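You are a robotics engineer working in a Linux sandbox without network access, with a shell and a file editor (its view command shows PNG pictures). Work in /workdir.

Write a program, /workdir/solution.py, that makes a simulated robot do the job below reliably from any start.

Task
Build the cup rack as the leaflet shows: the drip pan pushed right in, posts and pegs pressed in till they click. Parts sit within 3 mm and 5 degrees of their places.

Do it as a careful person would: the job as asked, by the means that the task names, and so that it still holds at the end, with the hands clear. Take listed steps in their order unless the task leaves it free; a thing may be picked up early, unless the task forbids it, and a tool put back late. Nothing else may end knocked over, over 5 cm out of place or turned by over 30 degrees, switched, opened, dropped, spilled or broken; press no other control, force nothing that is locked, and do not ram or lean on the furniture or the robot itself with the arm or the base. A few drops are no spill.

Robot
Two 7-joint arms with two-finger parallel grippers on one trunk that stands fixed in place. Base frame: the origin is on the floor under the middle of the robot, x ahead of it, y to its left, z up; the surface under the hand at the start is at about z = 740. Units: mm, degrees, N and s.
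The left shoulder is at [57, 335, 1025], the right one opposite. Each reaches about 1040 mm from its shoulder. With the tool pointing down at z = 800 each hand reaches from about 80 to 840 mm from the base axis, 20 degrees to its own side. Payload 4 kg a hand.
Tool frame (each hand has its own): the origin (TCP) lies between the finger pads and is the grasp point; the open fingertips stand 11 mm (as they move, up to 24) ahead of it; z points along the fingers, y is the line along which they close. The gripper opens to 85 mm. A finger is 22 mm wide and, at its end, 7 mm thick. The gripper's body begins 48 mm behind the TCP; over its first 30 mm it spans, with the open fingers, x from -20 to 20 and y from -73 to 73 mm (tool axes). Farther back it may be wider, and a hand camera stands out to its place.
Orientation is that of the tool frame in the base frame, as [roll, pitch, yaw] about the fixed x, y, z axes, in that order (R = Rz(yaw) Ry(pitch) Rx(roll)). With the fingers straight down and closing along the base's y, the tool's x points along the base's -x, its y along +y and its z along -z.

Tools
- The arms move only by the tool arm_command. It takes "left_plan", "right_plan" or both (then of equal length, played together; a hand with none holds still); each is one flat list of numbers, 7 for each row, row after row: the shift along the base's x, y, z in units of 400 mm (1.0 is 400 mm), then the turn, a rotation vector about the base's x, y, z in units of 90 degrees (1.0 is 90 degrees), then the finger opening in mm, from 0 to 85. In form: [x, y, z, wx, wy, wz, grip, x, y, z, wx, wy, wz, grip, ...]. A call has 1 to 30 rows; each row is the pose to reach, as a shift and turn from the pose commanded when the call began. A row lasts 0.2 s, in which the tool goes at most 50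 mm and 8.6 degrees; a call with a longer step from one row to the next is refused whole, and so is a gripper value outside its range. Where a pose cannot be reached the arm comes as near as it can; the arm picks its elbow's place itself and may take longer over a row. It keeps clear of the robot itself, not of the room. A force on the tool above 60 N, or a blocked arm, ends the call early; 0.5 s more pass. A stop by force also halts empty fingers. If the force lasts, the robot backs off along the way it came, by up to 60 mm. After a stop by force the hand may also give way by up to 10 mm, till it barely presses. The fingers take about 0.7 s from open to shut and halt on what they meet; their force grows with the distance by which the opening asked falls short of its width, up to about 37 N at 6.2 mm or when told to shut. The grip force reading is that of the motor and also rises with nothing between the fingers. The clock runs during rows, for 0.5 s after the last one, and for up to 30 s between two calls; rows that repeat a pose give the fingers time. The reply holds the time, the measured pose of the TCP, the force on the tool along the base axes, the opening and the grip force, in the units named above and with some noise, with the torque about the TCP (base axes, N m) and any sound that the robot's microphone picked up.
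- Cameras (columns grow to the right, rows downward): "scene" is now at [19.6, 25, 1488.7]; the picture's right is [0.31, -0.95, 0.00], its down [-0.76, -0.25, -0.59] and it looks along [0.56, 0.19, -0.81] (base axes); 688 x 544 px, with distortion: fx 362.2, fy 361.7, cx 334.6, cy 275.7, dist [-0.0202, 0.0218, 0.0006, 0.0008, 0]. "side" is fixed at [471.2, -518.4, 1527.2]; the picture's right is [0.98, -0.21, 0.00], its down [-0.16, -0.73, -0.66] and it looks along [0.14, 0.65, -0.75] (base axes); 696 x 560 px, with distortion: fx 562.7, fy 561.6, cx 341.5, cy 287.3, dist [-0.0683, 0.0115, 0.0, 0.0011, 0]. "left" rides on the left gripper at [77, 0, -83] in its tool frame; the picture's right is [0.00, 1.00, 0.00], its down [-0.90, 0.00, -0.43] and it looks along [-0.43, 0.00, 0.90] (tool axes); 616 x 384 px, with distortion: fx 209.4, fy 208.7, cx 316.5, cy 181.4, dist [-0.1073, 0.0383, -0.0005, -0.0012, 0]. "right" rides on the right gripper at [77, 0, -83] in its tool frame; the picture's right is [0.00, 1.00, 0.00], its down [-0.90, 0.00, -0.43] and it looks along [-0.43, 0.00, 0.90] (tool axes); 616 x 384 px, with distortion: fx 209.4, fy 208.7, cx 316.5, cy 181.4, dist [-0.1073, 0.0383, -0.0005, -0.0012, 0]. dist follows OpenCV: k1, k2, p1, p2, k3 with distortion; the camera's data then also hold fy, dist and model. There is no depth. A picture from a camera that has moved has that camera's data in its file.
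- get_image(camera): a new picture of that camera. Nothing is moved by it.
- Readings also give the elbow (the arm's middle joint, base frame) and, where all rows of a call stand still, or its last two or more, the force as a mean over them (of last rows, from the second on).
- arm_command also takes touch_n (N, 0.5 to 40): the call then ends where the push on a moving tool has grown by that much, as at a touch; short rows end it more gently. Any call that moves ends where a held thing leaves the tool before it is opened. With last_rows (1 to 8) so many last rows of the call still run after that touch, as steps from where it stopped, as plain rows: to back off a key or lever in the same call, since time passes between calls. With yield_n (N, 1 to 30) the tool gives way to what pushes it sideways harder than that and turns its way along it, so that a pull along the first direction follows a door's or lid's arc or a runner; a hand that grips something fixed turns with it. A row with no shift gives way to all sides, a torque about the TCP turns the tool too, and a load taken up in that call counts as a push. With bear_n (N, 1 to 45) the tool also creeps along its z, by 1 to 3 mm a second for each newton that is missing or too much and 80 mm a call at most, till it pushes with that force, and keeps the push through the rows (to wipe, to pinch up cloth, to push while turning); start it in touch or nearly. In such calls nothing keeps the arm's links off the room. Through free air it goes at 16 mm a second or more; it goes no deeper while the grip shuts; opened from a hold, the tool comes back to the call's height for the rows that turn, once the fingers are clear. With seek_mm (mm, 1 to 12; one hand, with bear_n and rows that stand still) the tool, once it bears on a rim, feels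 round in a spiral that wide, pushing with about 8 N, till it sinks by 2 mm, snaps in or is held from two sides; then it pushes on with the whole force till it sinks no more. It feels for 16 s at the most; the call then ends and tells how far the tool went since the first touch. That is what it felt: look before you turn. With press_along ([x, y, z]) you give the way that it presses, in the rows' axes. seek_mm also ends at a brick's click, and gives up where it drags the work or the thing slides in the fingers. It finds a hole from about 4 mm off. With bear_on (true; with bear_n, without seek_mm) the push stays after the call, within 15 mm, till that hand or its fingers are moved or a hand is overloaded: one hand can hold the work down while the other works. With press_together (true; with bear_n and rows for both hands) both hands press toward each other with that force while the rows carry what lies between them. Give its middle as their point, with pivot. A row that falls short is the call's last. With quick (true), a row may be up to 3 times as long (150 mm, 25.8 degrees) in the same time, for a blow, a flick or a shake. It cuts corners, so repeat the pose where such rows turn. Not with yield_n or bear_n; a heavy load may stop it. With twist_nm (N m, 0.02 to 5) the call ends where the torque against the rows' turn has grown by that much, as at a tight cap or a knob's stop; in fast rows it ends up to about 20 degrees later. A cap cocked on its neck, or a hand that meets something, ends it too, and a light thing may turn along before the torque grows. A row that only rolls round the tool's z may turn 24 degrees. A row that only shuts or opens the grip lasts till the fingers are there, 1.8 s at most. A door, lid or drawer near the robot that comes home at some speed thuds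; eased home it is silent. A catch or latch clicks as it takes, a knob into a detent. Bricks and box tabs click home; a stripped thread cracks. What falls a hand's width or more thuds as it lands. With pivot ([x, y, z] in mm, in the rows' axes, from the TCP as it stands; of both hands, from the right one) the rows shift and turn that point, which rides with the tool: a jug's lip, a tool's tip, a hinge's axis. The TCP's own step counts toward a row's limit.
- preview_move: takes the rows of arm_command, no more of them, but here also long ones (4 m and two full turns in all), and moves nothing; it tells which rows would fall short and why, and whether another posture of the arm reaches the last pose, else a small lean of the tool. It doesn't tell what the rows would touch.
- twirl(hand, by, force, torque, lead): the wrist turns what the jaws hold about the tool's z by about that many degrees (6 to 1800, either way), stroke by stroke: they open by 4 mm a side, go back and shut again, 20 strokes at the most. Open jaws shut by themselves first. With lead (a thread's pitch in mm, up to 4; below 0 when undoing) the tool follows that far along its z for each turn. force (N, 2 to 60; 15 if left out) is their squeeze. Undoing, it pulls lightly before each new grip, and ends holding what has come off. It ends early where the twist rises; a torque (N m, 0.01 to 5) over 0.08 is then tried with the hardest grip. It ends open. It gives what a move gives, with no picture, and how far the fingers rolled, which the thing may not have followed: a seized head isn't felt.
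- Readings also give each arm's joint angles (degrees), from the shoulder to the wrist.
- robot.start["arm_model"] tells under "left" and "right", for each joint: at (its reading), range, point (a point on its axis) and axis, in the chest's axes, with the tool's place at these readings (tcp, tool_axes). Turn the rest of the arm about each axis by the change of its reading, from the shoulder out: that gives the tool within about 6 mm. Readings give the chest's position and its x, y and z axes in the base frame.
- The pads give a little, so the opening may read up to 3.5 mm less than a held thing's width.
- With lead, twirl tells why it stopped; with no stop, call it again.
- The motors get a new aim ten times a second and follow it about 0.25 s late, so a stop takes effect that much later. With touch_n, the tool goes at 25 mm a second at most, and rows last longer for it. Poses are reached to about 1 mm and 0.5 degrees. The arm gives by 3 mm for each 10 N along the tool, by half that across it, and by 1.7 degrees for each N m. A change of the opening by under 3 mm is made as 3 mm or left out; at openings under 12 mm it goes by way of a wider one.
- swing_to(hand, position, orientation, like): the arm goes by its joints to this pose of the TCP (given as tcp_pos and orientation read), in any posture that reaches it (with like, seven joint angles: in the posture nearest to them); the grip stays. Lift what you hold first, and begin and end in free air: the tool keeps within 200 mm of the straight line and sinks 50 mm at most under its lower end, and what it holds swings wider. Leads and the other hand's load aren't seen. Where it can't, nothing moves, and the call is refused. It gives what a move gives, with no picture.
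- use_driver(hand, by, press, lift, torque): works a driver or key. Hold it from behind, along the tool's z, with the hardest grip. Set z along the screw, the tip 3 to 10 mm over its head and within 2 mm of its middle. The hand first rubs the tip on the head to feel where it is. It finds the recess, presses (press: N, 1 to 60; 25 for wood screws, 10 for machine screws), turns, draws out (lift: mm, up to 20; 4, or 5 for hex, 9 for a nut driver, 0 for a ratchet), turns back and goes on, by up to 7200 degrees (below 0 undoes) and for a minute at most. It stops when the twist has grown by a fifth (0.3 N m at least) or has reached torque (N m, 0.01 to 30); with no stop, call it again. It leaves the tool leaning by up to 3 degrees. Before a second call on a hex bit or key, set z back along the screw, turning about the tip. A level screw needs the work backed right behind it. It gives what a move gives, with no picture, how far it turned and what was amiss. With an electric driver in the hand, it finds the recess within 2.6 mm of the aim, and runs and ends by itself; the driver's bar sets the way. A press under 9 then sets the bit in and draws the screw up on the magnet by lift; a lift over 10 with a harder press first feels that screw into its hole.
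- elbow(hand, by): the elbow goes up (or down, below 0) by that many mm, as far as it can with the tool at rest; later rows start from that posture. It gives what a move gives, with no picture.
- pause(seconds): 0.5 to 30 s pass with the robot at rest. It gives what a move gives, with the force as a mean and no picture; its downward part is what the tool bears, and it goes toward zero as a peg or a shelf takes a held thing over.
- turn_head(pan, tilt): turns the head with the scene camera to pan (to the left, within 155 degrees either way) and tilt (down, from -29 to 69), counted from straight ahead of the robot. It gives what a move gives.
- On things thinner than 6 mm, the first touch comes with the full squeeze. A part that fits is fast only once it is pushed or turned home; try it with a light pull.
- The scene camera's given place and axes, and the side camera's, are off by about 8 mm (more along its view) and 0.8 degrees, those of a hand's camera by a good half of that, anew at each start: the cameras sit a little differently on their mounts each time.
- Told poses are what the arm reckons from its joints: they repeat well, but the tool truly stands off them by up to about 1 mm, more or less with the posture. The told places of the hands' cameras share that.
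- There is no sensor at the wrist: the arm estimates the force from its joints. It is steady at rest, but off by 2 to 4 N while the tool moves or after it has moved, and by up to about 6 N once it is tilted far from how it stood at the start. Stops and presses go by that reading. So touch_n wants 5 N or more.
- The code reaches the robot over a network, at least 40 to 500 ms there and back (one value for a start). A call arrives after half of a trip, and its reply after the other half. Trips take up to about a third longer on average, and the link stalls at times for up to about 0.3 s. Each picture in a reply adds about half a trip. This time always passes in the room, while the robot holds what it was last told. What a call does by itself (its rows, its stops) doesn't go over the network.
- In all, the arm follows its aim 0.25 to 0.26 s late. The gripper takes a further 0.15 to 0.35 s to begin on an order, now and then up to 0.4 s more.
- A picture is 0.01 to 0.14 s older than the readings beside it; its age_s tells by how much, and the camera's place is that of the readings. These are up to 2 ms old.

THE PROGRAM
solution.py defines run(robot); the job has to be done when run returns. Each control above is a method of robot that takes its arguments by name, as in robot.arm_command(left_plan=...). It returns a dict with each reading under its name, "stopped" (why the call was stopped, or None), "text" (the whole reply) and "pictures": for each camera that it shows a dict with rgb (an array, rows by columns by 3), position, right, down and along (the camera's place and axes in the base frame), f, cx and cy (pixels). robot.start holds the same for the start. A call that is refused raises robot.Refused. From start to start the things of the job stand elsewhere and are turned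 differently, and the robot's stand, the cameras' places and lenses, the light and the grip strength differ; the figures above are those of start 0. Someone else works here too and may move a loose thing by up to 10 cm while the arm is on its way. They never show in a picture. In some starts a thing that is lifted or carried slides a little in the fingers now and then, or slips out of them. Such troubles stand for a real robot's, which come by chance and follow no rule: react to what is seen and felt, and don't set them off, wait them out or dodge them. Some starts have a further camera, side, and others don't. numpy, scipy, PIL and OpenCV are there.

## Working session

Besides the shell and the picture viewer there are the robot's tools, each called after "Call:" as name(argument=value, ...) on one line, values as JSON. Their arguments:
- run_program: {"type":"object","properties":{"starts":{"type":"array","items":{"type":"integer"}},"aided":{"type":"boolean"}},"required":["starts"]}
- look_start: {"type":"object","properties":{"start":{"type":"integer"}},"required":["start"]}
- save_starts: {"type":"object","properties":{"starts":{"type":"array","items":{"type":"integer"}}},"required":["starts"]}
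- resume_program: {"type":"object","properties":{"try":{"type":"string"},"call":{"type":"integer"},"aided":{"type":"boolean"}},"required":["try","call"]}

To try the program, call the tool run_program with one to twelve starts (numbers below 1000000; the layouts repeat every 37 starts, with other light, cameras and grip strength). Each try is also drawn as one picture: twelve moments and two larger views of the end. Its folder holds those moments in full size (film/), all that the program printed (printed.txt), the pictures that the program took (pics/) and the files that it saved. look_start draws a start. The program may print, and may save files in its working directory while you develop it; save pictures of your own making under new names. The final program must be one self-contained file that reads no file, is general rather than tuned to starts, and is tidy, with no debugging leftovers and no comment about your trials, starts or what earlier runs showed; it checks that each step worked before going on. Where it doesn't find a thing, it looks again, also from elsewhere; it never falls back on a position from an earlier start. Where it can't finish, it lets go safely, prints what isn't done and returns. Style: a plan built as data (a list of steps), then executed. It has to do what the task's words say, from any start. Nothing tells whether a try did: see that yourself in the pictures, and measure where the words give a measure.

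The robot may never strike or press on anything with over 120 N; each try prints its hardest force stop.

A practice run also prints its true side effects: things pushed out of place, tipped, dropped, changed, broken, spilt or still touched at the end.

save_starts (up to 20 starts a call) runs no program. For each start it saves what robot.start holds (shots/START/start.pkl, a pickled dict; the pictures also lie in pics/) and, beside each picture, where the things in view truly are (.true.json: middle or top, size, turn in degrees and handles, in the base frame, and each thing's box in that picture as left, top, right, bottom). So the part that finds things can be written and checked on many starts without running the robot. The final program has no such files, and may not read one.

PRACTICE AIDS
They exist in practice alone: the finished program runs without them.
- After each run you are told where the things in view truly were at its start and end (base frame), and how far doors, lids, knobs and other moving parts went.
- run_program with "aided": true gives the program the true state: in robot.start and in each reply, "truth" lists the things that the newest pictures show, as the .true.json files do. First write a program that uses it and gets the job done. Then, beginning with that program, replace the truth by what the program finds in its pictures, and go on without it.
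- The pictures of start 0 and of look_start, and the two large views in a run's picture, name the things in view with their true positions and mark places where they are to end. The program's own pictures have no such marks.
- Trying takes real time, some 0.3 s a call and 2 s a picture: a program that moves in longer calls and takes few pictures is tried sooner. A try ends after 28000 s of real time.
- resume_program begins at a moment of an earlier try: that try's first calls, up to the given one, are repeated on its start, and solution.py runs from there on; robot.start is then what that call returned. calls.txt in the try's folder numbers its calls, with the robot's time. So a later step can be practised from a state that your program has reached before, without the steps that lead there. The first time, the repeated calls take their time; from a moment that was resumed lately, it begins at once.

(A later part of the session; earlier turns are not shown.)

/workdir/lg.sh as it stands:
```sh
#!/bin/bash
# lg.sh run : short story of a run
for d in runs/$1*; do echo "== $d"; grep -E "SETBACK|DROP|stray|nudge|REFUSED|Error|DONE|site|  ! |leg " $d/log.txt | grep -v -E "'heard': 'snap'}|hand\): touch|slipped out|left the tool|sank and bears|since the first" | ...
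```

```bash
cd /workdir && ./lg.sh 021 | awk '/^==/{n=0} n++<14'; cat runs/021*/printed.txt | head -20
```

```text
== runs/021_start22

  #21 site 12 [460 60] -130 | base .drip .sauc .chop .divi .post .post .post .post .uppe .peg ..peg ...peg .carr .
  #345 DROP carrying bar [659 204 817] [793 191 740] | .carr 
== runs/021_start23

  #23 site 40 [400 240] -40 | base ..
  #71 X base is not where it was | .^.drip .sauc .chop .divi .post .post .post .post .uppe ..
  #321 X peg is not in the upper tier | 
  #356 stray peg 0 0 [510 283 910] [0 1 0] | ..peg ..peg ...peg .carr .carr 
== runs/021_start26

  #21 site 10 [420 80] -130 | base .drip .sauc .chop .divi .post .post .post .post .uppe ..peg ..peg ...peg .carr .carr 
== runs/021_start29

  #21 site 41 [420 140] -130 | base ..drip .sauc .chop .
  #109 DROP divider [562 99 780] [562 98 744] | 
  #150 stray divider 0 0 [562 98 789] [-0 -0 1] | .divi .post .post .post .post .uppe .
  #272 X peg is not in the fingers as it should be | ..peg ...peg .
  #394 nudge [555 -127 771] [528 -86 771] | ...peg .
  #485 DROP carrying bar [385 -78 831] [687 230 740] | .carr .carr 
== runs/021_start31

  #21 site 21 [400 140] -140 | base .drip .sauc .chop .divi .post .post .post .post .uppe ..peg ..peg ..peg .carr .carr 
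== runs/021_start32

  #21 site 20 [340 160] 90 | base .drip .sauc .chop .divi .
  #118 DROP post [353 -118 752] [606 -259 744] | 
  #159 stray post 0 1 [344 -157 748] [0 -1 -0] | .
  #170 DROP post [333 362 787] [599 -200 744] | 
  #206 stray post 0 0 [391 419 766] [1 0 -0] | .post .post ..post ...post .uppe ..peg ..peg ...peg .carr .carr 
== runs/021_start33

  #21 site 12 [420 100] -140 | base ..drip .sauc .chop .divi .post .post .post .post .uppe ..peg ...peg ...peg .carr .carr 
== runs/021_start34

  #21 site 18 [460 100] -140 | base .drip .sauc .chop .divi .post .post .post .post .uppe .peg ..peg ..peg .carr .
  #321 DROP carrying bar [666 163 826] [734 11 740] | .carr 
== runs/021_start35

  #21 site 10 [360 -20] 90 | base .drip .sauc .chop .divi .post .post .post .post .uppe ...peg .
  #259 X fingers do not get hold of the peg | ...peg ...peg .carr .carr 
== runs/021_start36

  #23 site 48 [280 -200] 90 | base .
  #46 DROP drip pan [839 -36 761] [839 -36 740] | ..drip .sauc .chop .divi .post .post .post .post .uppe ..peg ...peg .
  #354 nudge [527 -70 769] [522 -119 769] | ...peg .carr ..carr 
```

Call:
run_program(starts=[0,1,2,3,4,5,6,7,8,9,10], aided=true)

```text
start 0: the program ran to its end; ended at 762 s after 408 calls; force stops 0; side effects: none; picture: runs/022_start0/film.png
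truly, at the start (base frame, mm): cup rack base middle [553.0, 250.0, 768.0], turned -135.0 degrees; drip pan middle [724.0, -65.0, 755.0], turned -90.0 degrees; saucer comb middle [807.0, 556.0, 763.0], turned 22.0 degrees; chopstick holder middle [775.0, -207.0, 780.0], turned 83.0 degrees; divider middle [488.0, 34.0, 789.0], turned -97.0 degrees; upper tier middle [572.0, 607.0, 752.0], turned 85.0 degrees; carrying bar middle [718.0, 361.0, 757.0], turned 178.0 degrees; carrying bar middle [746.0, 188.0, 757.0], turned 5.0 degrees; rack post middle [599.0, -38.0, 816.0], turned 93.0 degrees; rack post middle [602.0, -98.0, 816.0], turned 93.0 degrees; rack post middle [605.0, -158.0, 816.0], turned 93.0 degrees; rack post middle [609.0, -218.0, 816.0], turned 93.0 degrees; cup peg middle [479.0, -68.0, 748.0], turned 54.0 degrees; cup peg middle [451.0, -114.0, 748.0], turned 139.0 degrees; cup peg middle [473.0, -195.0, 748.0], turned -166.0 degrees; post block middle [582.0, -129.0, 752.0], turned -87.0 degrees
truly, at the end (base frame, mm): cup rack base middle [402.0, 118.0, 768.0], turned -140.0 degrees; drip pan middle [392.0, 129.0, 759.0], turned -140.0 degrees; saucer comb middle [402.0, 118.0, 791.0], turned -140.0 degrees; chopstick holder middle [311.0, 41.0, 785.0], turned -140.0 degrees; divider middle [307.0, 38.0, 794.0], turned 40.0 degrees; upper tier middle [403.0, 118.0, 893.0], turned -140.0 degrees; carrying bar middle [320.0, 49.0, 922.0], turned -140.0 degrees; carrying bar middle [486.0, 187.0, 922.0], turned 40.0 degrees; rack post middle [523.0, 142.0, 848.0], turned 40.0 degrees; rack post middle [357.0, 4.0, 848.0], turned 39.0 degrees; rack post middle [282.0, 93.0, 848.0], turned 40.0 degrees; rack post middle [448.0, 231.0, 848.0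], turned 40.0 degrees; cup peg middle [449.0, 156.0, 919.0], turned -151.0 degrees; cup peg middle [403.0, 118.0, 919.0], turned -147.0 degrees; cup peg middle [357.0, 79.0, 919.0], turned -150.0 degrees; sealing ring middle [544.0, -445.0, 754.0], turned 90.0 degrees

start 1: the program ran to its end; ended at 982 s after 532 calls; force stops 0; side effects: none; picture: runs/022_start1/film.png
truly, at the start (base frame, mm): cup rack base middle [600.0, 213.0, 768.0], turned -85.0 degrees; drip pan middle [724.0, -115.0, 755.0], turned -90.0 degrees; saucer comb middle [780.0, 559.0, 763.0], turned 161.0 degrees; chopstick holder middle [878.0, -246.0, 780.0], turned -50.0 degrees; divider middle [411.0, 115.0, 789.0], turned -100.0 degrees; upper tier middle [400.0, 452.0, 752.0], turned 168.0 degrees; carrying bar middle [722.0, 327.0, 757.0], turned 180.0 degrees; carrying bar middle [731.0, 58.0, 757.0], turned 176.0 degrees; rack post middle [607.0, -55.0, 816.0], turned 88.0 degrees; rack post middle [605.0, -115.0, 816.0], turned 88.0 degrees; rack post middle [604.0, -175.0, 816.0], turned 88.0 degrees; rack post middle [602.0, -235.0, 816.0], turned 88.0 degrees; cup peg middle [473.0, -27.0, 748.0], turned 175.0 degrees; cup peg middle [504.0, -144.0, 748.0], turned 154.0 degrees; cup peg middle [455.0, -233.0, 748.0], turned -95.0 degrees; post block middle [582.0, -145.0, 752.0], turned -92.0 degrees
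truly, at the end (base frame, mm): cup rack base middle [442.0, -81.0, 768.0], turned -110.0 degrees; drip pan middle [428.0, -75.0, 759.0], turned -110.0 degrees; saucer comb middle [444.0, -80.0, 791.0], turned 70.0 degrees; chopstick holder middle [401.0, -193.0, 785.0], turned -110.0 degrees; divider middle [399.0, -196.0, 794.0], turned 70.0 degrees; upper tier middle [443.0, -80.0, 893.0], turned -110.0 degrees; carrying bar middle [405.0, -181.0, 922.0], turned 70.0 degrees; carrying bar middle [480.0, 21.0, 922.0], turned -110.0 degrees; rack post middle [534.0, 1.0, 848.0], turned 70.0 degrees; rack post middle [460.0, -202.0, 848.0], turned 69.0 degrees; rack post middle [351.0, -162.0, 848.0], turned 69.0 degrees; rack post middle [425.0, 41.0, 848.0], turned 70.0 degrees; cup peg middle [443.0, -80.0, 919.0], turned -122.0 degrees; cup peg middle [464.0, -24.0, 919.0], turned -110.0 degrees; cup peg middle [422.0, -136.0, 919.0], turned -117.0 degrees; sealing ring middle [544.0, -495.0, 754.0], turned 90.0 degrees

start 2: the program ran to its end; ended at 1084 s after 499 calls; force stops 0; side effects: none; picture: runs/022_start2/film.png
truly, at the start (base frame, mm): cup rack base middle [611.0, 203.0, 768.0], turned -92.0 degrees; drip pan middle [740.0, -113.0, 755.0], turned -92.0 degrees; saucer comb middle [677.0, 448.0, 763.0], turned 96.0 degrees; chopstick holder middle [789.0, -265.0, 780.0], turned -92.0 degrees; divider middle [398.0, 135.0, 789.0], turned -101.0 degrees; upper tier middle [473.0, 494.0, 752.0], turned 93.0 degrees; carrying bar middle [423.0, 267.0, 757.0], turned 128.0 degrees; carrying bar middle [745.0, 95.0, 757.0], turned 164.0 degrees; rack post middle [610.0, -65.0, 816.0], turned 90.0 degrees; rack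 post middle [610.0, -125.0, 816.0], turned 90.0 degrees; rack post middle [610.0, -185.0, 816.0], turned 90.0 degrees; rack post middle [610.0, -245.0, 816.0], turned 90.0 degrees; cup peg middle [471.0, -72.0, 748.0], turned 170.0 degrees; cup peg middle [564.0, -155.0, 782.0], turned 90.0 degrees; cup peg middle [494.0, -213.0, 748.0], turned 0.0 degrees; post block middle [588.0, -155.0, 752.0], turned -90.0 degrees
truly, at the end (base frame, mm): cup rack base middle [402.0, -60.0, 768.0], turned -131.0 degrees; drip pan middle [390.0, -50.0, 759.0], turned -131.0 degrees; saucer comb middle [403.0, -59.0, 791.0], turned 49.0 degrees; chopstick holder middle [324.0, -151.0, 785.0], turned -131.0 degrees; divider middle [322.0, -154.0, 794.0], turned 50.0 degrees; upper tier middle [402.0, -59.0, 893.0], turned -131.0 degrees; carrying bar middle [331.0, -142.0, 922.0], turned -131.0 degrees; carrying bar middle [472.0, 23.0, 922.0], turned 49.0 degrees; rack post middle [376.0, -180.0, 848.0], turned 60.0 degrees; rack post middle [516.0, -16.0, 848.0], turned 49.0 degrees; rack post middle [428.0, 60.0, 848.0], turned 50.0 degrees; rack post middle [288.0, -105.0, 848.0], turned 50.0 degrees; cup peg middle [441.0, -14.0, 919.0], turned -116.0 degrees; cup peg middle [363.0, -105.0, 919.0], turned 43.0 degrees; cup peg middle [402.0, -59.0, 919.0], turned -121.0 degrees; sealing ring middle [544.0, -495.0, 754.0], turned 90.0 degrees

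start 3: the program ran to its end; ended at 735 s after 400 calls; force stops 0; side effects: none; picture: runs/022_start3/film.png
truly, at the start (base frame, mm): cup rack base middle [617.0, 81.0, 768.0], turned -90.0 degrees; drip pan middle [724.0, -215.0, 755.0], turned -90.0 degrees; saucer comb middle [804.0, 427.0, 763.0], turned -119.0 degrees; chopstick holder middle [712.0, -361.0, 780.0], turned -68.0 degrees; divider middle [481.0, -43.0, 789.0], turned -51.0 degrees; upper tier middle [536.0, 460.0, 752.0], turned 73.0 degrees; carrying bar middle [410.0, 121.0, 757.0], turned -130.0 degrees; carrying bar middle [749.0, 45.0, 757.0], turned -11.0 degrees; rack post middle [597.0, -159.0, 816.0], turned 95.0 degrees; rack post middle [602.0, -218.0, 816.0], turned 95.0 degrees; rack post middle [607.0, -278.0, 816.0], turned 95.0 degrees; rack post middle [613.0, -338.0, 816.0], turned 95.0 degrees; cup peg middle [519.0, -223.0, 748.0], turned -170.0 degrees; cup peg middle [559.0, -252.0, 782.0], turned 95.0 degrees; cup peg middle [473.0, -289.0, 748.0], turned 102.0 degrees; slotted block middle [481.0, -43.0, 752.0], turned -51.0 degrees
truly, at the end (base frame, mm): cup rack base middle [420.0, 82.0, 768.0], turned -130.0 degrees; drip pan middle [408.0, 92.0, 759.0], turned -130.0 degrees; saucer comb middle [420.0, 82.0, 791.0], turned 50.0 degrees; chopstick holder middle [342.0, -8.0, 785.0], turned -130.0 degrees; divider middle [339.0, -11.0, 794.0], turned -130.0 degrees; upper tier middle [420.0, 83.0, 893.0], turned -130.0 degrees; carrying bar middle [350.0, 1.0, 922.0], turned 50.0 degrees; carrying bar middle [490.0, 165.0, 922.0], turned -130.0 degrees; rack post middle [446.0, 202.0, 848.0], turned 51.0 degrees; rack post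 middle [306.0, 38.0, 848.0], turned 49.0 degrees; rack post middle [534.0, 127.0, 848.0], turned 109.0 degrees; rack post middle [394.0, -38.0, 848.0], turned 49.0 degrees; cup peg middle [459.0, 129.0, 919.0], turned -119.0 degrees; cup peg middle [381.0, 37.0, 919.0], turned -132.0 degrees; cup peg middle [420.0, 83.0, 919.0], turned -140.0 degrees; sealing ring middle [544.0, -595.0, 754.0], turned 90.0 degrees

start 4: the program did not end by itself; ended at 21 s after 21 calls; force stops 0; side effects: none; picture: runs/022_start4/film.png
truly, at the start (base frame, mm): cup rack base middle [699.0, 129.0, 768.0], turned -92.0 degrees; drip pan middle [782.0, -171.0, 755.0], turned -89.0 degrees; saucer comb middle [867.0, 525.0, 763.0], turned -119.0 degrees; chopstick holder middle [841.0, -312.0, 780.0], turned -83.0 degrees; divider middle [575.0, 40.0, 789.0], turned -93.0 degrees; upper tier middle [643.0, 445.0, 752.0], turned 91.0 degrees; carrying bar middle [485.0, 311.0, 757.0], turned -34.0 degrees; carrying bar middle [521.0, 143.0, 757.0], turned -114.0 degrees; rack post middle [641.0, -100.0, 816.0], turned 90.0 degrees; rack post middle [641.0, -160.0, 816.0], turned 90.0 degrees; rack post middle [641.0, -220.0, 816.0], turned 90.0 degrees; rack post middle [641.0, -280.0, 816.0], turned 90.0 degrees; cup peg middle [505.0, -153.0, 748.0], turned 118.0 degrees; cup peg middle [555.0, -266.0, 748.0], turned -157.0 degrees; cup peg middle [539.0, -331.0, 748.0], turned -67.0 degrees; post block middle [619.0, -190.0, 752.0], turned -90.0 degrees
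truly, at the end (base frame, mm): cup rack base middle [699.0, 129.0, 768.0], turned -92.0 degrees; drip pan middle [782.0, -171.0, 755.0], turned -89.0 degrees; saucer comb middle [867.0, 525.0, 763.0], turned -119.0 degrees; chopstick holder middle [841.0, -312.0, 780.0], turned -83.0 degrees; divider middle [575.0, 40.0, 789.0], turned -93.0 degrees; upper tier middle [643.0, 445.0, 752.0], turned 91.0 degrees; carrying bar middle [485.0, 311.0, 757.0], turned -34.0 degrees; carrying bar middle [521.0, 143.0, 757.0], turned -114.0 degrees; rack post middle [641.0, -100.0, 816.0], turned 90.0 degrees; rack post middle [641.0, -160.0, 816.0], turned 90.0 degrees; rack post middle [641.0, -220.0, 816.0], turned 90.0 degrees; rack post middle [641.0, -280.0, 816.0], turned 90.0 degrees; cup peg middle [505.0, -153.0, 748.0], turned 118.0 degrees; cup peg middle [555.0, -266.0, 748.0], turned -157.0 degrees; cup peg middle [539.0, -331.0, 748.0], turned -67.0 degrees; post block middle [619.0, -190.0, 752.0], turned -90.0 degrees

start 5: the program ran to its end; ended at 773 s after 397 calls; force stops 0; side effects: none; picture: runs/022_start5/film.png
truly, at the start (base frame, mm): cup rack base middle [513.0, 169.0, 768.0], turned 4.0 degrees; drip pan middle [724.0, -165.0, 755.0], turned -90.0 degrees; saucer comb middle [877.0, 392.0, 763.0], turned 176.0 degrees; chopstick holder middle [756.0, -312.0, 780.0], turned -85.0 degrees; divider middle [573.0, 3.0, 789.0], turned -78.0 degrees; upper tier middle [509.0, 520.0, 752.0], turned 117.0 degrees; carrying bar middle [733.0, 96.0, 757.0], turned 23.0 degrees; carrying bar middle [691.0, -30.0, 757.0], turned 105.0 degrees; rack post middle [591.0, -100.0, 816.0], turned 90.0 degrees; rack post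 middle [591.0, -160.0, 816.0], turned 90.0 degrees; rack post middle [591.0, -220.0, 816.0], turned 90.0 degrees; rack post middle [591.0, -280.0, 816.0], turned 90.0 degrees; cup peg middle [503.0, -138.0, 748.0], turned 172.0 degrees; cup peg middle [458.0, -203.0, 748.0], turned -147.0 degrees; cup peg middle [452.0, -259.0, 748.0], turned -162.0 degrees; post block middle [569.0, -190.0, 752.0], turned -90.0 degrees
truly, at the end (base frame, mm): cup rack base middle [444.0, 58.0, 768.0], turned -130.0 degrees; drip pan middle [431.0, 67.0, 759.0], turned -130.0 degrees; saucer comb middle [443.0, 58.0, 791.0], turned 50.0 degrees; chopstick holder middle [367.0, -33.0, 785.0], turned -130.0 degrees; divider middle [364.0, -37.0, 794.0], turned -130.0 degrees; upper tier middle [444.0, 58.0, 893.0], turned -130.0 degrees; carrying bar middle [513.0, 140.0, 922.0], turned 50.0 degrees; carrying bar middle [374.0, -24.0, 922.0], turned -130.0 degrees; rack post middle [329.0, 13.0, 848.0], turned 50.0 degrees; rack post middle [418.0, -61.0, 848.0], turned 50.0 degrees; rack post middle [469.0, 178.0, 848.0], turned 50.0 degrees; rack post middle [558.0, 103.0, 848.0], turned 110.0 degrees; cup peg middle [482.0, 103.0, 919.0], turned -119.0 degrees; cup peg middle [444.0, 58.0, 919.0], turned -142.0 degrees; cup peg middle [405.0, 12.0, 919.0], turned -119.0 degrees; sealing ring middle [544.0, -545.0, 754.0], turned 90.0 degrees

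start 6: the program ran to its end; ended at 904 s after 436 calls; force stops 0; side effects: none; picture: runs/022_start6/film.png
truly, at the start (base frame, mm): cup rack base middle [480.0, 190.0, 768.0], turned 153.0 degrees; drip pan middle [712.0, -130.0, 755.0], turned -93.0 degrees; saucer comb middle [856.0, 511.0, 763.0], turned -179.0 degrees; chopstick holder middle [891.0, -203.0, 780.0], turned -75.0 degrees; divider middle [543.0, 14.0, 789.0], turned -61.0 degrees; upper tier middle [538.0, 436.0, 752.0], turned -165.0 degrees; carrying bar middle [686.0, 202.0, 757.0], turned -179.0 degrees; carrying bar middle [755.0, 81.0, 757.0], turned 170.0 degrees; rack post middle [589.0, -85.0, 816.0], turned 89.0 degrees; rack post middle [588.0, -145.0, 816.0], turned 89.0 degrees; rack post middle [586.0, -205.0, 816.0], turned 89.0 degrees; rack post middle [585.0, -265.0, 816.0], turned 89.0 degrees; cup peg middle [516.0, -83.0, 748.0], turned 13.0 degrees; cup peg middle [450.0, -102.0, 748.0], turned -143.0 degrees; cup peg middle [459.0, -154.0, 748.0], turned 56.0 degrees; post block middle [565.0, -174.0, 752.0], turned -91.0 degrees
truly, at the end (base frame, mm): cup rack base middle [422.0, 99.0, 768.0], turned -150.0 degrees; drip pan middle [413.0, 112.0, 759.0], turned -150.0 degrees; saucer comb middle [421.0, 100.0, 791.0], turned 31.0 degrees; chopstick holder middle [319.0, 39.0, 785.0], turned -150.0 degrees; divider middle [315.0, 36.0, 794.0], turned -150.0 degrees; upper tier middle [422.0, 100.0, 893.0], turned 30.0 degrees; carrying bar middle [329.0, 45.0, 922.0], turned 30.0 degrees; carrying bar middle [515.0, 154.0, 922.0], turned -149.0 degrees; rack post middle [544.0, 104.0, 848.0], turned 30.0 degrees; rack post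 middle [358.0, -5.0, 848.0], turned 30.0 degrees; rack post middle [299.0, 95.0, 848.0], turned 30.0 degrees; rack post middle [486.0, 204.0, 848.0], turned 90.0 degrees; cup peg middle [474.0, 130.0, 919.0], turned -137.0 degrees; cup peg middle [422.0, 100.0, 919.0], turned -161.0 degrees; cup peg middle [371.0, 69.0, 919.0], turned -162.0 degrees; sealing ring middle [544.0, -495.0, 754.0], turned 90.0 degrees

start 7: the program ran to its end; ended at 800 s after 397 calls; force stops 0; side effects: none; picture: runs/022_start7/film.png
truly, at the start (base frame, mm): cup rack base middle [619.0, 195.0, 768.0], turned -90.0 degrees; drip pan middle [740.0, -109.0, 755.0], turned -99.0 degrees; saucer comb middle [658.0, 446.0, 763.0], turned -87.0 degrees; chopstick holder middle [764.0, -262.0, 780.0], turned -102.0 degrees; divider middle [426.0, 74.0, 789.0], turned -95.0 degrees; upper tier middle [488.0, 470.0, 752.0], turned 90.0 degrees; carrying bar middle [758.0, 295.0, 757.0], turned -174.0 degrees; carrying bar middle [753.0, 75.0, 757.0], turned 16.0 degrees; rack post middle [616.0, -54.0, 816.0], turned 86.0 degrees; rack post middle [612.0, -114.0, 816.0], turned 86.0 degrees; rack post middle [608.0, -174.0, 816.0], turned 86.0 degrees; rack post middle [605.0, -234.0, 816.0], turned 86.0 degrees; cup peg middle [366.0, 32.0, 748.0], turned -129.0 degrees; cup peg middle [445.0, -174.0, 748.0], turned -138.0 degrees; cup peg middle [478.0, -244.0, 748.0], turned -82.0 degrees; post block middle [588.0, -143.0, 752.0], turned -94.0 degrees
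truly, at the end (base frame, mm): cup rack base middle [402.0, 263.0, 768.0], turned -40.0 degrees; drip pan middle [392.0, 251.0, 759.0], turned -40.0 degrees; saucer comb middle [401.0, 263.0, 791.0], turned 140.0 degrees; chopstick holder middle [494.0, 187.0, 785.0], turned -40.0 degrees; divider middle [497.0, 184.0, 794.0], turned 140.0 degrees; upper tier middle [402.0, 263.0, 893.0], turned -40.0 degrees; carrying bar middle [319.0, 332.0, 922.0], turned 140.0 degrees; carrying bar middle [485.0, 193.0, 922.0], turned -40.0 degrees; rack post middle [356.0, 377.0, 848.0], turned -40.0 degrees; rack post middle [448.0, 149.0, 848.0], turned 140.0 degrees; rack post middle [522.0, 238.0, 848.0], turned -10.0 degrees; rack post middle [282.0, 287.0, 848.0], turned -70.0 degrees; cup peg middle [402.0, 262.0, 919.0], turned -46.0 degrees; cup peg middle [448.0, 224.0, 919.0], turned -30.0 degrees; cup peg middle [356.0, 301.0, 919.0], turned -37.0 degrees; sealing ring middle [544.0, -495.0, 754.0], turned 90.0 degrees

start 8: the program ran to its end; ended at 826 s after 425 calls; force stops 0; side effects: none; picture: runs/022_start8/film.png
truly, at the start (base frame, mm): cup rack base middle [528.0, 260.0, 768.0], turned -3.0 degrees; drip pan middle [774.0, -65.0, 755.0], turned -90.0 degrees; saucer comb middle [853.0, 579.0, 763.0], turned -179.0 degrees; chopstick holder middle [743.0, -213.0, 780.0], turned -105.0 degrees; divider middle [653.0, 118.0, 789.0], turned -54.0 degrees; upper tier middle [602.0, 504.0, 752.0], turned 71.0 degrees; carrying bar middle [748.0, 355.0, 757.0], turned -6.0 degrees; carrying bar middle [786.0, 114.0, 757.0], turned -17.0 degrees; rack post middle [641.0, 0.0, 816.0], turned 90.0 degrees; rack post middle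 [641.0, -60.0, 816.0], turned 90.0 degrees; rack post middle [641.0, -120.0, 816.0], turned 90.0 degrees; rack post middle [641.0, -180.0, 816.0], turned 90.0 degrees; cup peg middle [526.0, 39.0, 748.0], turned 35.0 degrees; cup peg middle [537.0, -72.0, 748.0], turned -155.0 degrees; cup peg middle [540.0, -200.0, 748.0], turned -85.0 degrees; post block middle [619.0, -90.0, 752.0], turned -90.0 degrees
truly, at the end (base frame, mm): cup rack base middle [463.0, 99.0, 768.0], turned -141.0 degrees; drip pan middle [452.0, 110.0, 759.0], turned -141.0 degrees; saucer comb middle [463.0, 99.0, 791.0], turned 39.0 degrees; chopstick holder middle [370.0, 24.0, 785.0], turned -141.0 degrees; divider middle [366.0, 21.0, 794.0], turned -141.0 degrees; upper tier middle [463.0, 99.0, 893.0], turned -141.0 degrees; carrying bar middle [379.0, 31.0, 922.0], turned 39.0 degrees; carrying bar middle [547.0, 168.0, 922.0], turned -141.0 degrees; rack post middle [584.0, 122.0, 848.0], turned 39.0 degrees; rack post middle [416.0, -14.0, 848.0], turned 39.0 degrees; rack post middle [343.0, 76.0, 848.0], turned 39.0 degrees; rack post middle [510.0, 212.0, 848.0], turned 160.0 degrees; cup peg middle [416.0, 61.0, 919.0], turned -152.0 degrees; cup peg middle [463.0, 99.0, 919.0], turned -135.0 degrees; cup peg middle [509.0, 137.0, 919.0], turned -141.0 degrees; sealing ring middle [594.0, -445.0, 754.0], turned 90.0 degrees

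start 9: the program ran to its end; ended at 920 s after 467 calls; force stops 0; side effects: none; picture: runs/022_start9/film.png
truly, at the start (base frame, mm): cup rack base middle [594.0, 253.0, 768.0], turned -2.0 degrees; drip pan middle [724.0, -65.0, 755.0], turned -90.0 degrees; saucer comb middle [838.0, 529.0, 763.0], turned -103.0 degrees; chopstick holder middle [813.0, -198.0, 780.0], turned -94.0 degrees; divider middle [453.0, 128.0, 789.0], turned -117.0 degrees; upper tier middle [522.0, 518.0, 752.0], turned -72.0 degrees; carrying bar middle [763.0, 332.0, 757.0], turned 179.0 degrees; carrying bar middle [744.0, 156.0, 757.0], turned -179.0 degrees; rack post middle [607.0, 2.0, 816.0], turned 91.0 degrees; rack post middle [608.0, -58.0, 816.0], turned 91.0 degrees; rack post middle [610.0, -118.0, 816.0], turned 91.0 degrees; rack post middle [611.0, -178.0, 816.0], turned 91.0 degrees; cup peg middle [506.0, -57.0, 748.0], turned 153.0 degrees; cup peg middle [467.0, -127.0, 748.0], turned 172.0 degrees; cup peg middle [555.0, -216.0, 748.0], turned -138.0 degrees; post block middle [587.0, -89.0, 752.0], turned -89.0 degrees
truly, at the end (base frame, mm): cup rack base middle [362.0, -38.0, 768.0], turned 0.0 degrees; drip pan middle [361.0, -53.0, 759.0], turned 0.0 degrees; saucer comb middle [362.0, -39.0, 791.0], turned 0.0 degrees; chopstick holder middle [482.0, -37.0, 785.0], turned 0.0 degrees; divider middle [486.0, -37.0, 794.0], turned -180.0 degrees; upper tier middle [362.0, -37.0, 893.0], turned -180.0 degrees; carrying bar middle [255.0, -39.0, 922.0], turned -180.0 degrees; carrying bar middle [470.0, -37.0, 922.0], turned -180.0 degrees; rack post middle [254.0, 19.0, 848.0], turned -180.0 degrees; rack post middle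 [470.0, 21.0, 848.0], turned -180.0 degrees; rack post middle [470.0, -95.0, 848.0], turned -180.0 degrees; rack post middle [254.0, -97.0, 848.0], turned -179.0 degrees; cup peg middle [362.0, -38.0, 919.0], turned -10.0 degrees; cup peg middle [422.0, -37.0, 919.0], turned -4.0 degrees; cup peg middle [302.0, -38.0, 919.0], turned -10.0 degrees; sealing ring middle [544.0, -445.0, 754.0], turned 90.0 degrees

start 10: the program ran to its end; ended at 1327 s after 587 calls; force stops 0; side effects: none; picture: runs/022_start10/film.png
truly, at the start (base frame, mm): cup rack base middle [522.0, 247.0, 768.0], turned -140.0 degrees; drip pan middle [712.0, -56.0, 755.0], turned -90.0 degrees; saucer comb middle [825.0, 574.0, 763.0], turned 32.0 degrees; chopstick holder middle [738.0, -199.0, 780.0], turned -96.0 degrees; divider middle [498.0, 70.0, 789.0], turned -91.0 degrees; upper tier middle [502.0, 599.0, 752.0], turned -47.0 degrees; carrying bar middle [771.0, 344.0, 757.0], turned 175.0 degrees; carrying bar middle [707.0, 179.0, 757.0], turned -170.0 degrees; rack post middle [586.0, -31.0, 816.0], turned 95.0 degrees; rack post middle [591.0, -91.0, 816.0], turned 95.0 degrees; rack post middle [596.0, -150.0, 816.0], turned 95.0 degrees; rack post middle [602.0, -210.0, 816.0], turned 95.0 degrees; cup peg middle [439.0, -5.0, 748.0], turned 61.0 degrees; cup peg middle [470.0, -51.0, 748.0], turned 70.0 degrees; cup peg middle [475.0, -189.0, 748.0], turned -46.0 degrees; post block middle [572.0, -122.0, 752.0], turned -85.0 degrees
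truly, at the end (base frame, mm): cup rack base middle [398.0, 243.0, 768.0], turned -29.0 degrees; drip pan middle [391.0, 229.0, 759.0], turned -29.0 degrees; saucer comb middle [398.0, 244.0, 791.0], turned -30.0 degrees; chopstick holder middle [508.0, 181.0, 780.0], turned -29.0 degrees; divider middle [511.0, 179.0, 789.0], turned 151.0 degrees; upper tier middle [399.0, 243.0, 893.0], turned 151.0 degrees; carrying bar middle [305.0, 296.0, 922.0], turned -29.0 degrees; carrying bar middle [493.0, 190.0, 922.0], turned 151.0 degrees; rack post middle [521.0, 241.0, 848.0], turned 151.0 degrees; rack post middle [464.0, 140.0, 848.0], turned 150.0 degrees; rack post middle [276.0, 246.0, 848.0], turned 31.0 degrees; rack post middle [333.0, 347.0, 848.0], turned -89.0 degrees; cup peg middle [451.0, 214.0, 919.0], turned -36.0 degrees; cup peg middle [347.0, 273.0, 919.0], turned -37.0 degrees; cup peg middle [399.0, 243.0, 919.0], turned -51.0 degrees; sealing ring middle [544.0, -445.0, 754.0], turned 90.0 degrees
Not done: chopstick holder
```

```bash
cd /workdir && ./lg.sh 022 | awk '/^==/{n=0} n++<14'; ls runs/022_start4; cat runs/022_start4/printed.txt; tail -5 runs/022_start4/log.txt; tail -3 runs/022_start4/calls.txt
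```

```text
== runs/022_start0

  #21 site 16 [400 120] -140 | base .drip .sauc .chop .divi .post .post .post .post .uppe ..peg ..peg ..peg .
  #317 DROP carrying bar [672 248 756] [717 360 740] | .carr .carr 
== runs/022_start1

  #21 site 79 [440 -80] -110 | base ..drip .sauc .chop .divi .post .post .post .post .
  #244 DROP upper tier [399 451 762] [399 451 740] | .
  #279 X base is not where it was | .uppe ..peg ...peg ...peg .carr .carr 
== runs/022_start10

  #21 site 32 [400 240] -30 | 
  #27 X base is not where it was | 
  #50 site 32 [400 240] -30 | 
  #59 DROP base [610 277 762] [610 277 740] | 
  #83 site 32 [400 240] -30 | base .drip .sauc .chop .divi .post .post .post .post .uppe ..peg ..peg ..peg .carr .carr .
  #427 X chopstick holder is not in the base | .
  #449 X no way chopstick holder | .^.^.^.^.^.^
== runs/022_start2

  #21 site 38 [400 -60] -130 | base ..
  #72 X drip pan is not where it was | ..drip .sauc .
  #156 DROP chopstick holder [789 -264 762] [788 -265 740] | .chop .divi .post .post .post .post .uppe .peg ...peg ...peg .carr .carr 
== runs/022_start3

  #21 site 32 [420 80] -130 | 
  #41 site 10 [420 80] -130 | ^base ..drip .sauc .chop .divi .post .post .post .post .uppe .peg ..peg ...peg .carr .carr 
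== runs/022_start4

== runs/022_start5

  #21 site 10 [440 60] -130 | base ..drip ..sauc .chop .divi .post .post .post .post .uppe ..peg ..peg ..peg .carr .carr 
== runs/022_start6

  #21 site 13 [420 100] -150 | base ....drip ..sauc .chop .divi .post .post .post .post .uppe ..peg ...peg ...peg .carr .carr 
== runs/022_start7

  #23 site 72 [400 260] -40 | base ..drip .sauc .chop .divi .post .post .post .post .uppe ..peg ..peg ..peg .carr .carr 
== runs/022_start8

  #21 site 40 [460 100] -140 | base ..drip ..sauc .chop .divi .post .post .post .post .uppe ..peg ..peg ...peg .carr .carr 
== runs/022_start9

  #21 site 69 [360 -20] 0 | 
  #56 X base is not where it was | 
  #79 site 26 [360 -40] 0 | base ..drip .sauc .chop .divi .post .post .post .post .uppe ..peg ...peg ...peg .carr .carr 
bench21.pkl
calls.txt
film
film.png
log.txt
pics
printed.txt
solution.py
truth.pkl
#21 20s   measure post 0.81 0 [-0.1 0.0 -0.0 0.2 0.0 0.0]
#21 20s   measure post 0.78 0 [-0.1 0.2 -0.0 0.2 0.3 0.0]
#21 20s   measure post 0.75 0 [0.0 0.1 -0.0 0.2 -0.1 0.0]
#21 20s   measure post 0.75 0 [-0.0 0.2 -0.0 0.1 0.1 0.0]
#21 20s   measure divider 0.82 0 [-0.2 0.0 -0.0 -0.1 -0.0 -0.0]
19 20.2 s arm_command
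20 20.3 s get_image
21 20.5 s get_image
```

```bash
cd /workdir && cat src/h_routes.py
```

```text
# ----------------------------------------------------------------------------
# Choosing a hand, a grip and a way for each part, and a site for the rack
# ----------------------------------------------------------------------------

HOVER = at(z=-60)       # where the hand stops to look, on its way to a grip
NO_WAY = 1000.0         # the cost of what cannot be done
RELAY = 40.0            # the cost of setting a part down to take it anew
SKIM = 12.0             # how far above the bare table a load is carried
SLOPE = 2.0             # how steeply a path rises and falls
CRAMPED = 250.0         # the cost above which a part is better shoved clear first
NUDGE = 40.0            # how far it is then shoved
CLEARING = 22.0         # the cost of moving a small part out of the rack's way


def lean_of(tool):
    return np.degrees(np.arccos(np.clip(-tool[..., 2, 2], -1, 1)))


def reach_costs(arm, tools):
    """How awkward it is for the arm to stand at each of the tool poses, and to come and go."""
    costs = np.full(len(tools), NO_WAY)
    wrists = tools[:, :3, 3] - arm.hand_length * tools[:, :3, 2]
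    maybe = np.linalg.norm(wrists - arm.pivots[1], axis=1) < arm.length
    if maybe.any():
        ease = arm.postures(np.vstack([shifted(tools[maybe], (0, 0, 20)), tools[maybe] @ HOVER]))[1]
        ease, lean = ease.reshape(2, -1).min(axis=0), lean_of(tools[maybe])
        costs[maybe] = np.where(ease < 0, NO_WAY, np.maximum(0, 22 - ease) ** 2 / 25 + (lean / 22) ** 2.7)
    return costs


def room_cost(tool, opening, cloud):
    """How tight it is for the hand at this pose."""
    hand = hand_model(opening)
    if apply(tool, hand.corners)[:, 2].min() < TABLE:
        return NO_WAY
    points = apply(inv(tool), cloud)
    by_tips = points[:, 2] > -20
    room = min(2 * hand.clearance(points[by_tips]), hand.clearance(points[~by_tips]))
    return min(NO_WAY, max(0, 18 - room) ** 2 / 4 + 8 * max(0, 6 - room) ** 2)


def hold_costs(arms, grips, poses, cloud):
    """The cost of holding a part at each pose: rows by pose, columns by arm and grip."""
    tools = np.array([T @ grip.pose for T in poses for grip in grips])
    costs = np.array([reach_costs(arm, tools) for arm in arms]).reshape(len(arms), len(poses), len(grips))
    for i, T in enumerate(poses):
        near = cloud[np.linalg.norm(cloud[:, :2] - T[:2, 3], axis=1) < 380]
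        for k in np.flatnonzero(costs[:, i].min(axis=0) < NO_WAY):
            costs[:, i, k] += grips[k].cost + room_cost(T @ grips[k].pose, grips[k].opening, near)
    return np.hstack(costs)


def room_map(bench, skip):
    """For each cell, how far it is from any thing, and how far from the table's edges."""
    return [cv2.distanceTransform(np.pad(free, 1).astype(np.uint8), cv2.DIST_L2, 5)[1:-1, 1:-1] * CELL
            for free in (bench.heights(skip) == 0, bench.top)]


def plan_points(model, T=np.eye(4)):
    """Points all over the ground plan of a model."""
    points = apply(T, model.skin) * [1, 1, 0]
    return points[np.unique((points / 10).round(), axis=0, return_index=True)[1]]


def least(field, points, places):
    """The lowest value of a map under a set of points, for each of many poses of the set."""
    return field[cell_of(points @ places[:, :3, :3].transpose(0, 2, 1) + places[:, None, :3, 3])].min(axis=1)


def places_on_table(step, yaw_step):
    return np.array([at(x, y, TABLE, yaw) for yaw in range(0, 360, yaw_step)
                     for x in range(260, 720, step) for y in range(-260, 560, step)])


def height_over_table(thing, T):
    return apply(T, thing.kind.model.corners)[:, 2].min() - TABLE


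def rest_places(bench, thing, site=None):
    """Free places within easy reach where a part can be set down, turned every way; if given, off the rack's site."""
    free, inside = room_map(bench, [thing])
    if site is not None:
        free[footprint(BASE.model, site, 80) | footprint(HOLDER.model, site @ HOLDER_SEAT, 80)
             | footprint(PAN.model, site @ pose(PAN_WAY) @ PAN_SEAT, 35)] = 0
    places, chosen, rests = places_on_table(30, 30), [], list(thing.kind.relay_rests)
    if not thing.host and all(rest[2, :3] @ thing.pose[2, :3] < 0.9 for rest in rests):
        middle = apply(thing.pose, thing.kind.model.middle)
        rests.append(shifted(thing.pose, -np.r_[middle[:2], TABLE + height_over_table(thing, thing.pose)]))
    for rest in rests:
        points = plan_points(thing.kind.model, rest)
        room = np.minimum(least(free, points, places), least(inside, points, places) - 15)
        worth = np.minimum(room, 70) - np.linalg.norm(places[:, :2, 3] - [430, 0], axis=1) / 8
        for same_yaw in np.split(np.arange(len(places)), 12):
            picked = []
            for k in same_yaw[np.argsort(-worth[same_yaw])]:
                if room[k] > 14 and len(picked) < 3 and all(gap(places[k], P)[0] > 110 for P in picked):
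                    picked.append(places[k])
            chosen += [P @ rest for P in picked]
    return chosen


def lift_needed(arm, poses, heights, margin):
    """How much higher than each pose the hand, with its load, must be to keep a margin from everything."""
    body = [(hand_model(max(arm.opening, arm.grip)), np.eye(4))] + arm.carried(np.eye(4))
    points = np.vstack([apply(T, model.skin[::2]) for model, T in body]).astype(np.float32)
    grown = cv2.dilate(heights, np.ones((2 * round(0.7 * margin / CELL) + 1,) * 2))
    floor = TABLE + np.where(grown > 0, grown + margin, min(margin, SKIM))
    return np.array([(floor[cell_of(moved)] - moved[:, 2]).max() for moved in (apply(T, points) for T in poses)])


def profile(arm, goal, poses, from_start, to_goal, heights):
    """The heights for poses between here and goal: a load goes as low as it can, an empty hand stays up."""
    low, margins = poses[:, 2, 3].copy(), np.array([2, 8, 14, 22])[np.digitize(np.minimum(from_start, to_goal), (14, 32, 56))]
    for margin in set(margins):
        low[margins == margin] += lift_needed(arm, poses[margins == margin], heights, margin)
    for end, distance in ((arm.tool, from_start), (goal, to_goal)):
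        low = np.maximum(low, end[2, 3] - (SLOPE * np.maximum(0, distance - 16) if arm.load else np.maximum(0, distance - 130)))
    return low if arm.load else np.maximum(low, poses[:, 2, 3])


def find_way(arm, goal, sweep, heights, inside):
    """The cheapest way over a grid of places, as (cost, rows of x, y and the share of the turn)."""
    ends = np.array([arm.tool[:2, 3], goal[:2, 3]])
    spots = np.vstack([ends, np.mgrid[150:950:30, -780:880:30].reshape(2, -1).T])
    apart = np.linalg.norm(spots[:, None] - ends, axis=2)
    near = apart.sum(axis=1) < norm(ends[0] - ends[1]) + 600
    spots, apart = spots[near], apart[near]
    shares = np.r_[0, 1, apart[2:, 0] / apart[2:].sum(axis=1)]
    poses = sweep(goal, shares)
    poses[:, :2, 3] = spots
    poses[:, 2, 3] = profile(arm, goal, poses, *apart.T, heights)
    toll = 1 + np.maximum(0, 8 - arm.postures(poses)[1]) ** 2 / 8
    if arm.load:
        corners = np.array([apply(T @ arm.hold, arm.load.kind.model.corners) for T in poses])
        middles = cell_of(corners.mean(axis=1))
        toll += (corners[..., 2].min(axis=1) - TABLE) / 20 + cv2.blur(heights, (15, 15))[middles] / 5
        toll += np.maximum(0, 90 - inside[middles]) / 10
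    a, b = KDTree(spots).query_pairs(70, output_type="ndarray").T
    costs = np.linalg.norm(poses[a, :3, 3] - poses[b, :3, 3], axis=1) * (toll[a] + toll[b]) / 2 + 1
    total, onward = dijkstra(coo_matrix((costs, (a, b)), (len(spots),) * 2), False, 1, True)
    chain = [0]
    while chain[-1] != 1:
        chain.append(onward[chain[-1]])
    return total[0], np.c_[spots, shares][chain]


def plan_path(arm, goal, bench):
    """Poses that lead to goal round or over everything in between, and by how much they overstrain the arm."""
    heights, inside = bench.heights(bench.riders(arm.load) if arm.load else ()), room_map(bench, ())[1]
    best = np.inf, None, None
    for sweep in (arm.level_sweep, arm.sweep):
        cost, way = find_way(arm, goal, sweep, heights, inside)
        counts = np.maximum(np.linalg.norm(np.diff(way[:, :2], axis=0), axis=1) / 12, np.abs(np.diff(way[:, 2])) * 50)
        way = np.vstack([np.linspace(a, b, int(n) + 1, False) for a, b, n in zip(way, way[1:], counts)] + [way[-1]])
        poses = sweep(goal, way[:, 2])
        poses[:, :2, 3] = way[:, :2]
        gone = np.cumsum([0] + [max(4, norm(step)) for step in np.diff(way[:, :2], axis=0)])
        low = profile(arm, goal, poses, gone, gone[-1] - gone, heights)
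        poses[:, 2, 3] = (low - SLOPE * np.maximum(0, np.abs(gone[:, None] - gone) - 20)).max(axis=1)
        strain = max(0, 3 - arm.postures(poses)[1].min())
        if cost + 500 * strain < best[0]:
            best = cost + 500 * strain, [arm.tool, *poses, goal], strain
        note("   path", cost, strain, gone[-1], poses[:, 2, 3].max())
        if strain == 0 and gone[-1] < 1.25 * gap(arm.tool, goal)[0] + 200:
            break
    return best[1:]


def can_carry(bench, arm, thing, grip, place):
    """Whether the arm reaches all the way, were it to carry a part by this grip."""
    arm = copy.copy(arm)
    arm.load, arm.hold, arm.opening, arm.grip = thing, grip.hold, grip.width, 0
    arm.tool = shifted(thing.pose @ grip.pose, thing.lift)
    arm.joints = arm.postures([arm.tool])[0][0]
    return plan_path(arm, shifted(place @ inv(grip.hold), (0, 0, 16)), bench)[1] < 8


Leg = collections.namedtuple("Leg", "cost thing arm grip goal place")


def plan_leg(bench, arms, thing, goals, relay=True, skip=(), firm=False):
    """The first leg of the easiest way to bring a part to one of the goals.

    A goal is a list of poses that the part passes through; a grip that is not firm stops after the
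    second and leaves the rest to another. The leg ends at a goal (its number), or at a place where
    the part is set down to be taken by another grip or hand.
    """
    grips, cloud = thing.kind.grips, bench.cloud([*bench.riders(thing), *skip])
    take = hold_costs(arms, grips, [thing.pose], cloud)[0] + [thing.failures[arm, g] for arm in arms for g in grips]
    finish = hold_costs(arms, grips, [T for goal in goals for T in goal], cloud).reshape(len(goals), -1, len(take))
    regrip = NO_WAY if firm else 2 * RELAY * (finish.shape[1] > 2)
    finish = np.where([g.firm for g in grips] * len(arms), finish.max(axis=1), finish[:, :2].max(axis=1) + regrip)
    onward, places = finish, []
    if relay and (take + finish).min() > RELAY:
        places = rest_places(bench, thing)
    if places:
        rest = hold_costs(arms, grips, places, cloud) + [[height_over_table(thing, place)] for place in places]
        for _ in range(2):
            onward = np.vstack([finish, rest + RELAY + (rest + onward.min(axis=0)).min(axis=1, keepdims=True)])
    total, ends = take + onward, [goal[0] for goal in goals] + places
    for _ in range(12):
        end, hold = np.unravel_index(total.argmin(), total.shape)
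        arm, grip = arms[hold // len(grips)], grips[hold % len(grips)]
        if total[end, hold] >= NO_WAY or firm or can_carry(bench, arm, thing, grip, ends[end]):
            break
        total[:, hold] += 2 * RELAY
    if end < len(goals):
        return Leg(total[end, hold], thing, arm, grip, end, None)
    return Leg(total[end, hold], thing, arm, grip, None, ends[end])


def plan_nudge(bench, arms, thing):
    """A stroke of the shut fingers that shoves a hemmed-in part to where it can be gripped, or None."""
    model, loose = thing.kind.model, [thing] + [t for t in bench.all(thing.kind) if not t.host]
    every, others, fixed = (cloud[np.linalg.norm(cloud[:, :2] - thing.pose[:2, 3], axis=1) < 300]
                            for cloud in (bench.cloud(skip) for skip in ((), [thing], loose)))
    skin = apply(thing.pose, model.skin)
    best, least_cost = None, hold_costs(arms, thing.kind.grips, [thing.pose], others).min() - 100
    for angle in CHANCE.uniform(0, 15) + np.arange(0, 360, 15):
        way = at(yaw=angle)[:3, 0]
        places = [shifted(thing.pose, share * NUDGE * way) for share in (0, 0.3, 0.6, 1)]
        rooms = [model.clearance(apply(inv(T), fixed)) for T in places]
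        after = hold_costs(arms, thing.kind.grips, places[-1:], others).min() + CHANCE.uniform(0, 40)
        if min(rooms) < min(0, rooms[0]) - 2.5 or after > least_cost:
            continue
        for point in CHANCE.choice(skin, 40):
            ahead = skin[np.linalg.norm(np.cross(skin - point, way)[:, 2:], axis=1) < 6]
            point = point + way * ((ahead - point) @ way).min()
            tip = max(TABLE + 3, ahead[:, 2].min() + 2)
            touch = at(*point[:2], tip + tip_reach(0), angle + 90 * CHANCE.integers(4)) @ DOWN
            stroke = np.array([shifted(touch, by * way) for by in (-18, 0, NUDGE - 9)])
            room = room_cost(stroke[0], 0, every) + max(room_cost(T, 0, fixed) for T in stroke)
            for arm in arms:
                cost = after + room / 3 + reach_costs(arm, stroke).max() if room < 400 else NO_WAY
                if cost < least_cost:
                    best, least_cost = (arm, stroke[0], stroke[-1]), cost
    return best


def small_parts(bench):
    return [thing for thing in bench.things if thing.kind in (PEG, BAR) and not thing.host]


def crowding(points, sites):
    """The cost of a small part at these points, for a rack at each site: by the rack, or in the pan's lane."""
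    points = ((points - sites[:, None, :3, 3]) @ sites[:, :3, :3])[..., :2]
    rack, lane = (np.linalg.norm(np.maximum(0, np.abs(points - middle) - half), axis=2).min(axis=1)
                  for middle, half in (((13, 0), (133, 70)), ((0, -145), (87, 70))))
    return np.maximum(0, 85 - rack) ** 2 / 40 + np.maximum(0, 32 - lane) ** 2 / 10


def rack_sites(bench, arms, count=6):
    """The best places for the base as (cost, pose): free, with room for the pan, and within reach."""
    base = bench.all(BASE)[0]
    places = np.vstack([places_on_table(20, 10), base.pose[None]])
    free, inside = room_map(bench, bench.group(base) + small_parts(bench))
    body = np.vstack([plan_points(BASE.model), plan_points(HOLDER.model, HOLDER_SEAT)])
    lane = plan_points(PAN.model, pose(PAN_WAY) @ PAN_SEAT)
    tab = (pose(PAN_WAY) @ PAN_SEAT @ at(y=-67))[None, :3, 3]

    def reach(arm, points):
        distance = np.linalg.norm(points @ places[:, :2, :3].transpose(0, 2, 1) + places[:, None, :2, 3]
                                  - arm.pivots[1, :2], axis=2)
        return (np.maximum(0, np.maximum(distance - 660, 320 - distance)).max(axis=1) / 20) ** 2

    edge = least(inside, body[::3], places)
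    cost = np.where(edge < 25, NO_WAY, np.maximum(0, 100 - edge) ** 2 / 160)
    cost += np.maximum(0, 30 - least(inside, lane[::5], places)) / 3
    for points, wanted in ((body, 32), (lane, 24)):
        room = least(free, points, places)
        cost += np.where(room < 10, NO_WAY, np.maximum(0, wanted - room) ** 2 / 15)
    for thing in small_parts(bench):
        cost += np.minimum(CLEARING, crowding(apply(thing.pose, thing.kind.model.corners[::4]), places))
    cost += np.maximum(0, 260 - (places @ np.r_[tab[0], 1])[:, 0]) ** 2 / 200
    corners = np.c_[CORNERS, [0] * 4]
    for kind, points in ((PAN, tab), (HOLDER, HOLDER_SEAT[None, :3, 3]), (POST, corners), (TIER, np.zeros((1, 3)))):
        for thing in bench.all(kind)[:1]:
            nearest = min(arms, key=lambda arm: norm(thing.pose[:2, 3] - arm.pivots[1, :2]))
            cost += reach(nearest, points)
    cost[:-1] += 10
    best = []
    for k in np.argsort(cost)[:400]:
        if cost[k] < NO_WAY and len(best) < count and all(np.dot(gap(places[k], P), (1, 2)) > 50 for _, P in best):
            best.append((cost[k], places[k]))
    return best
```

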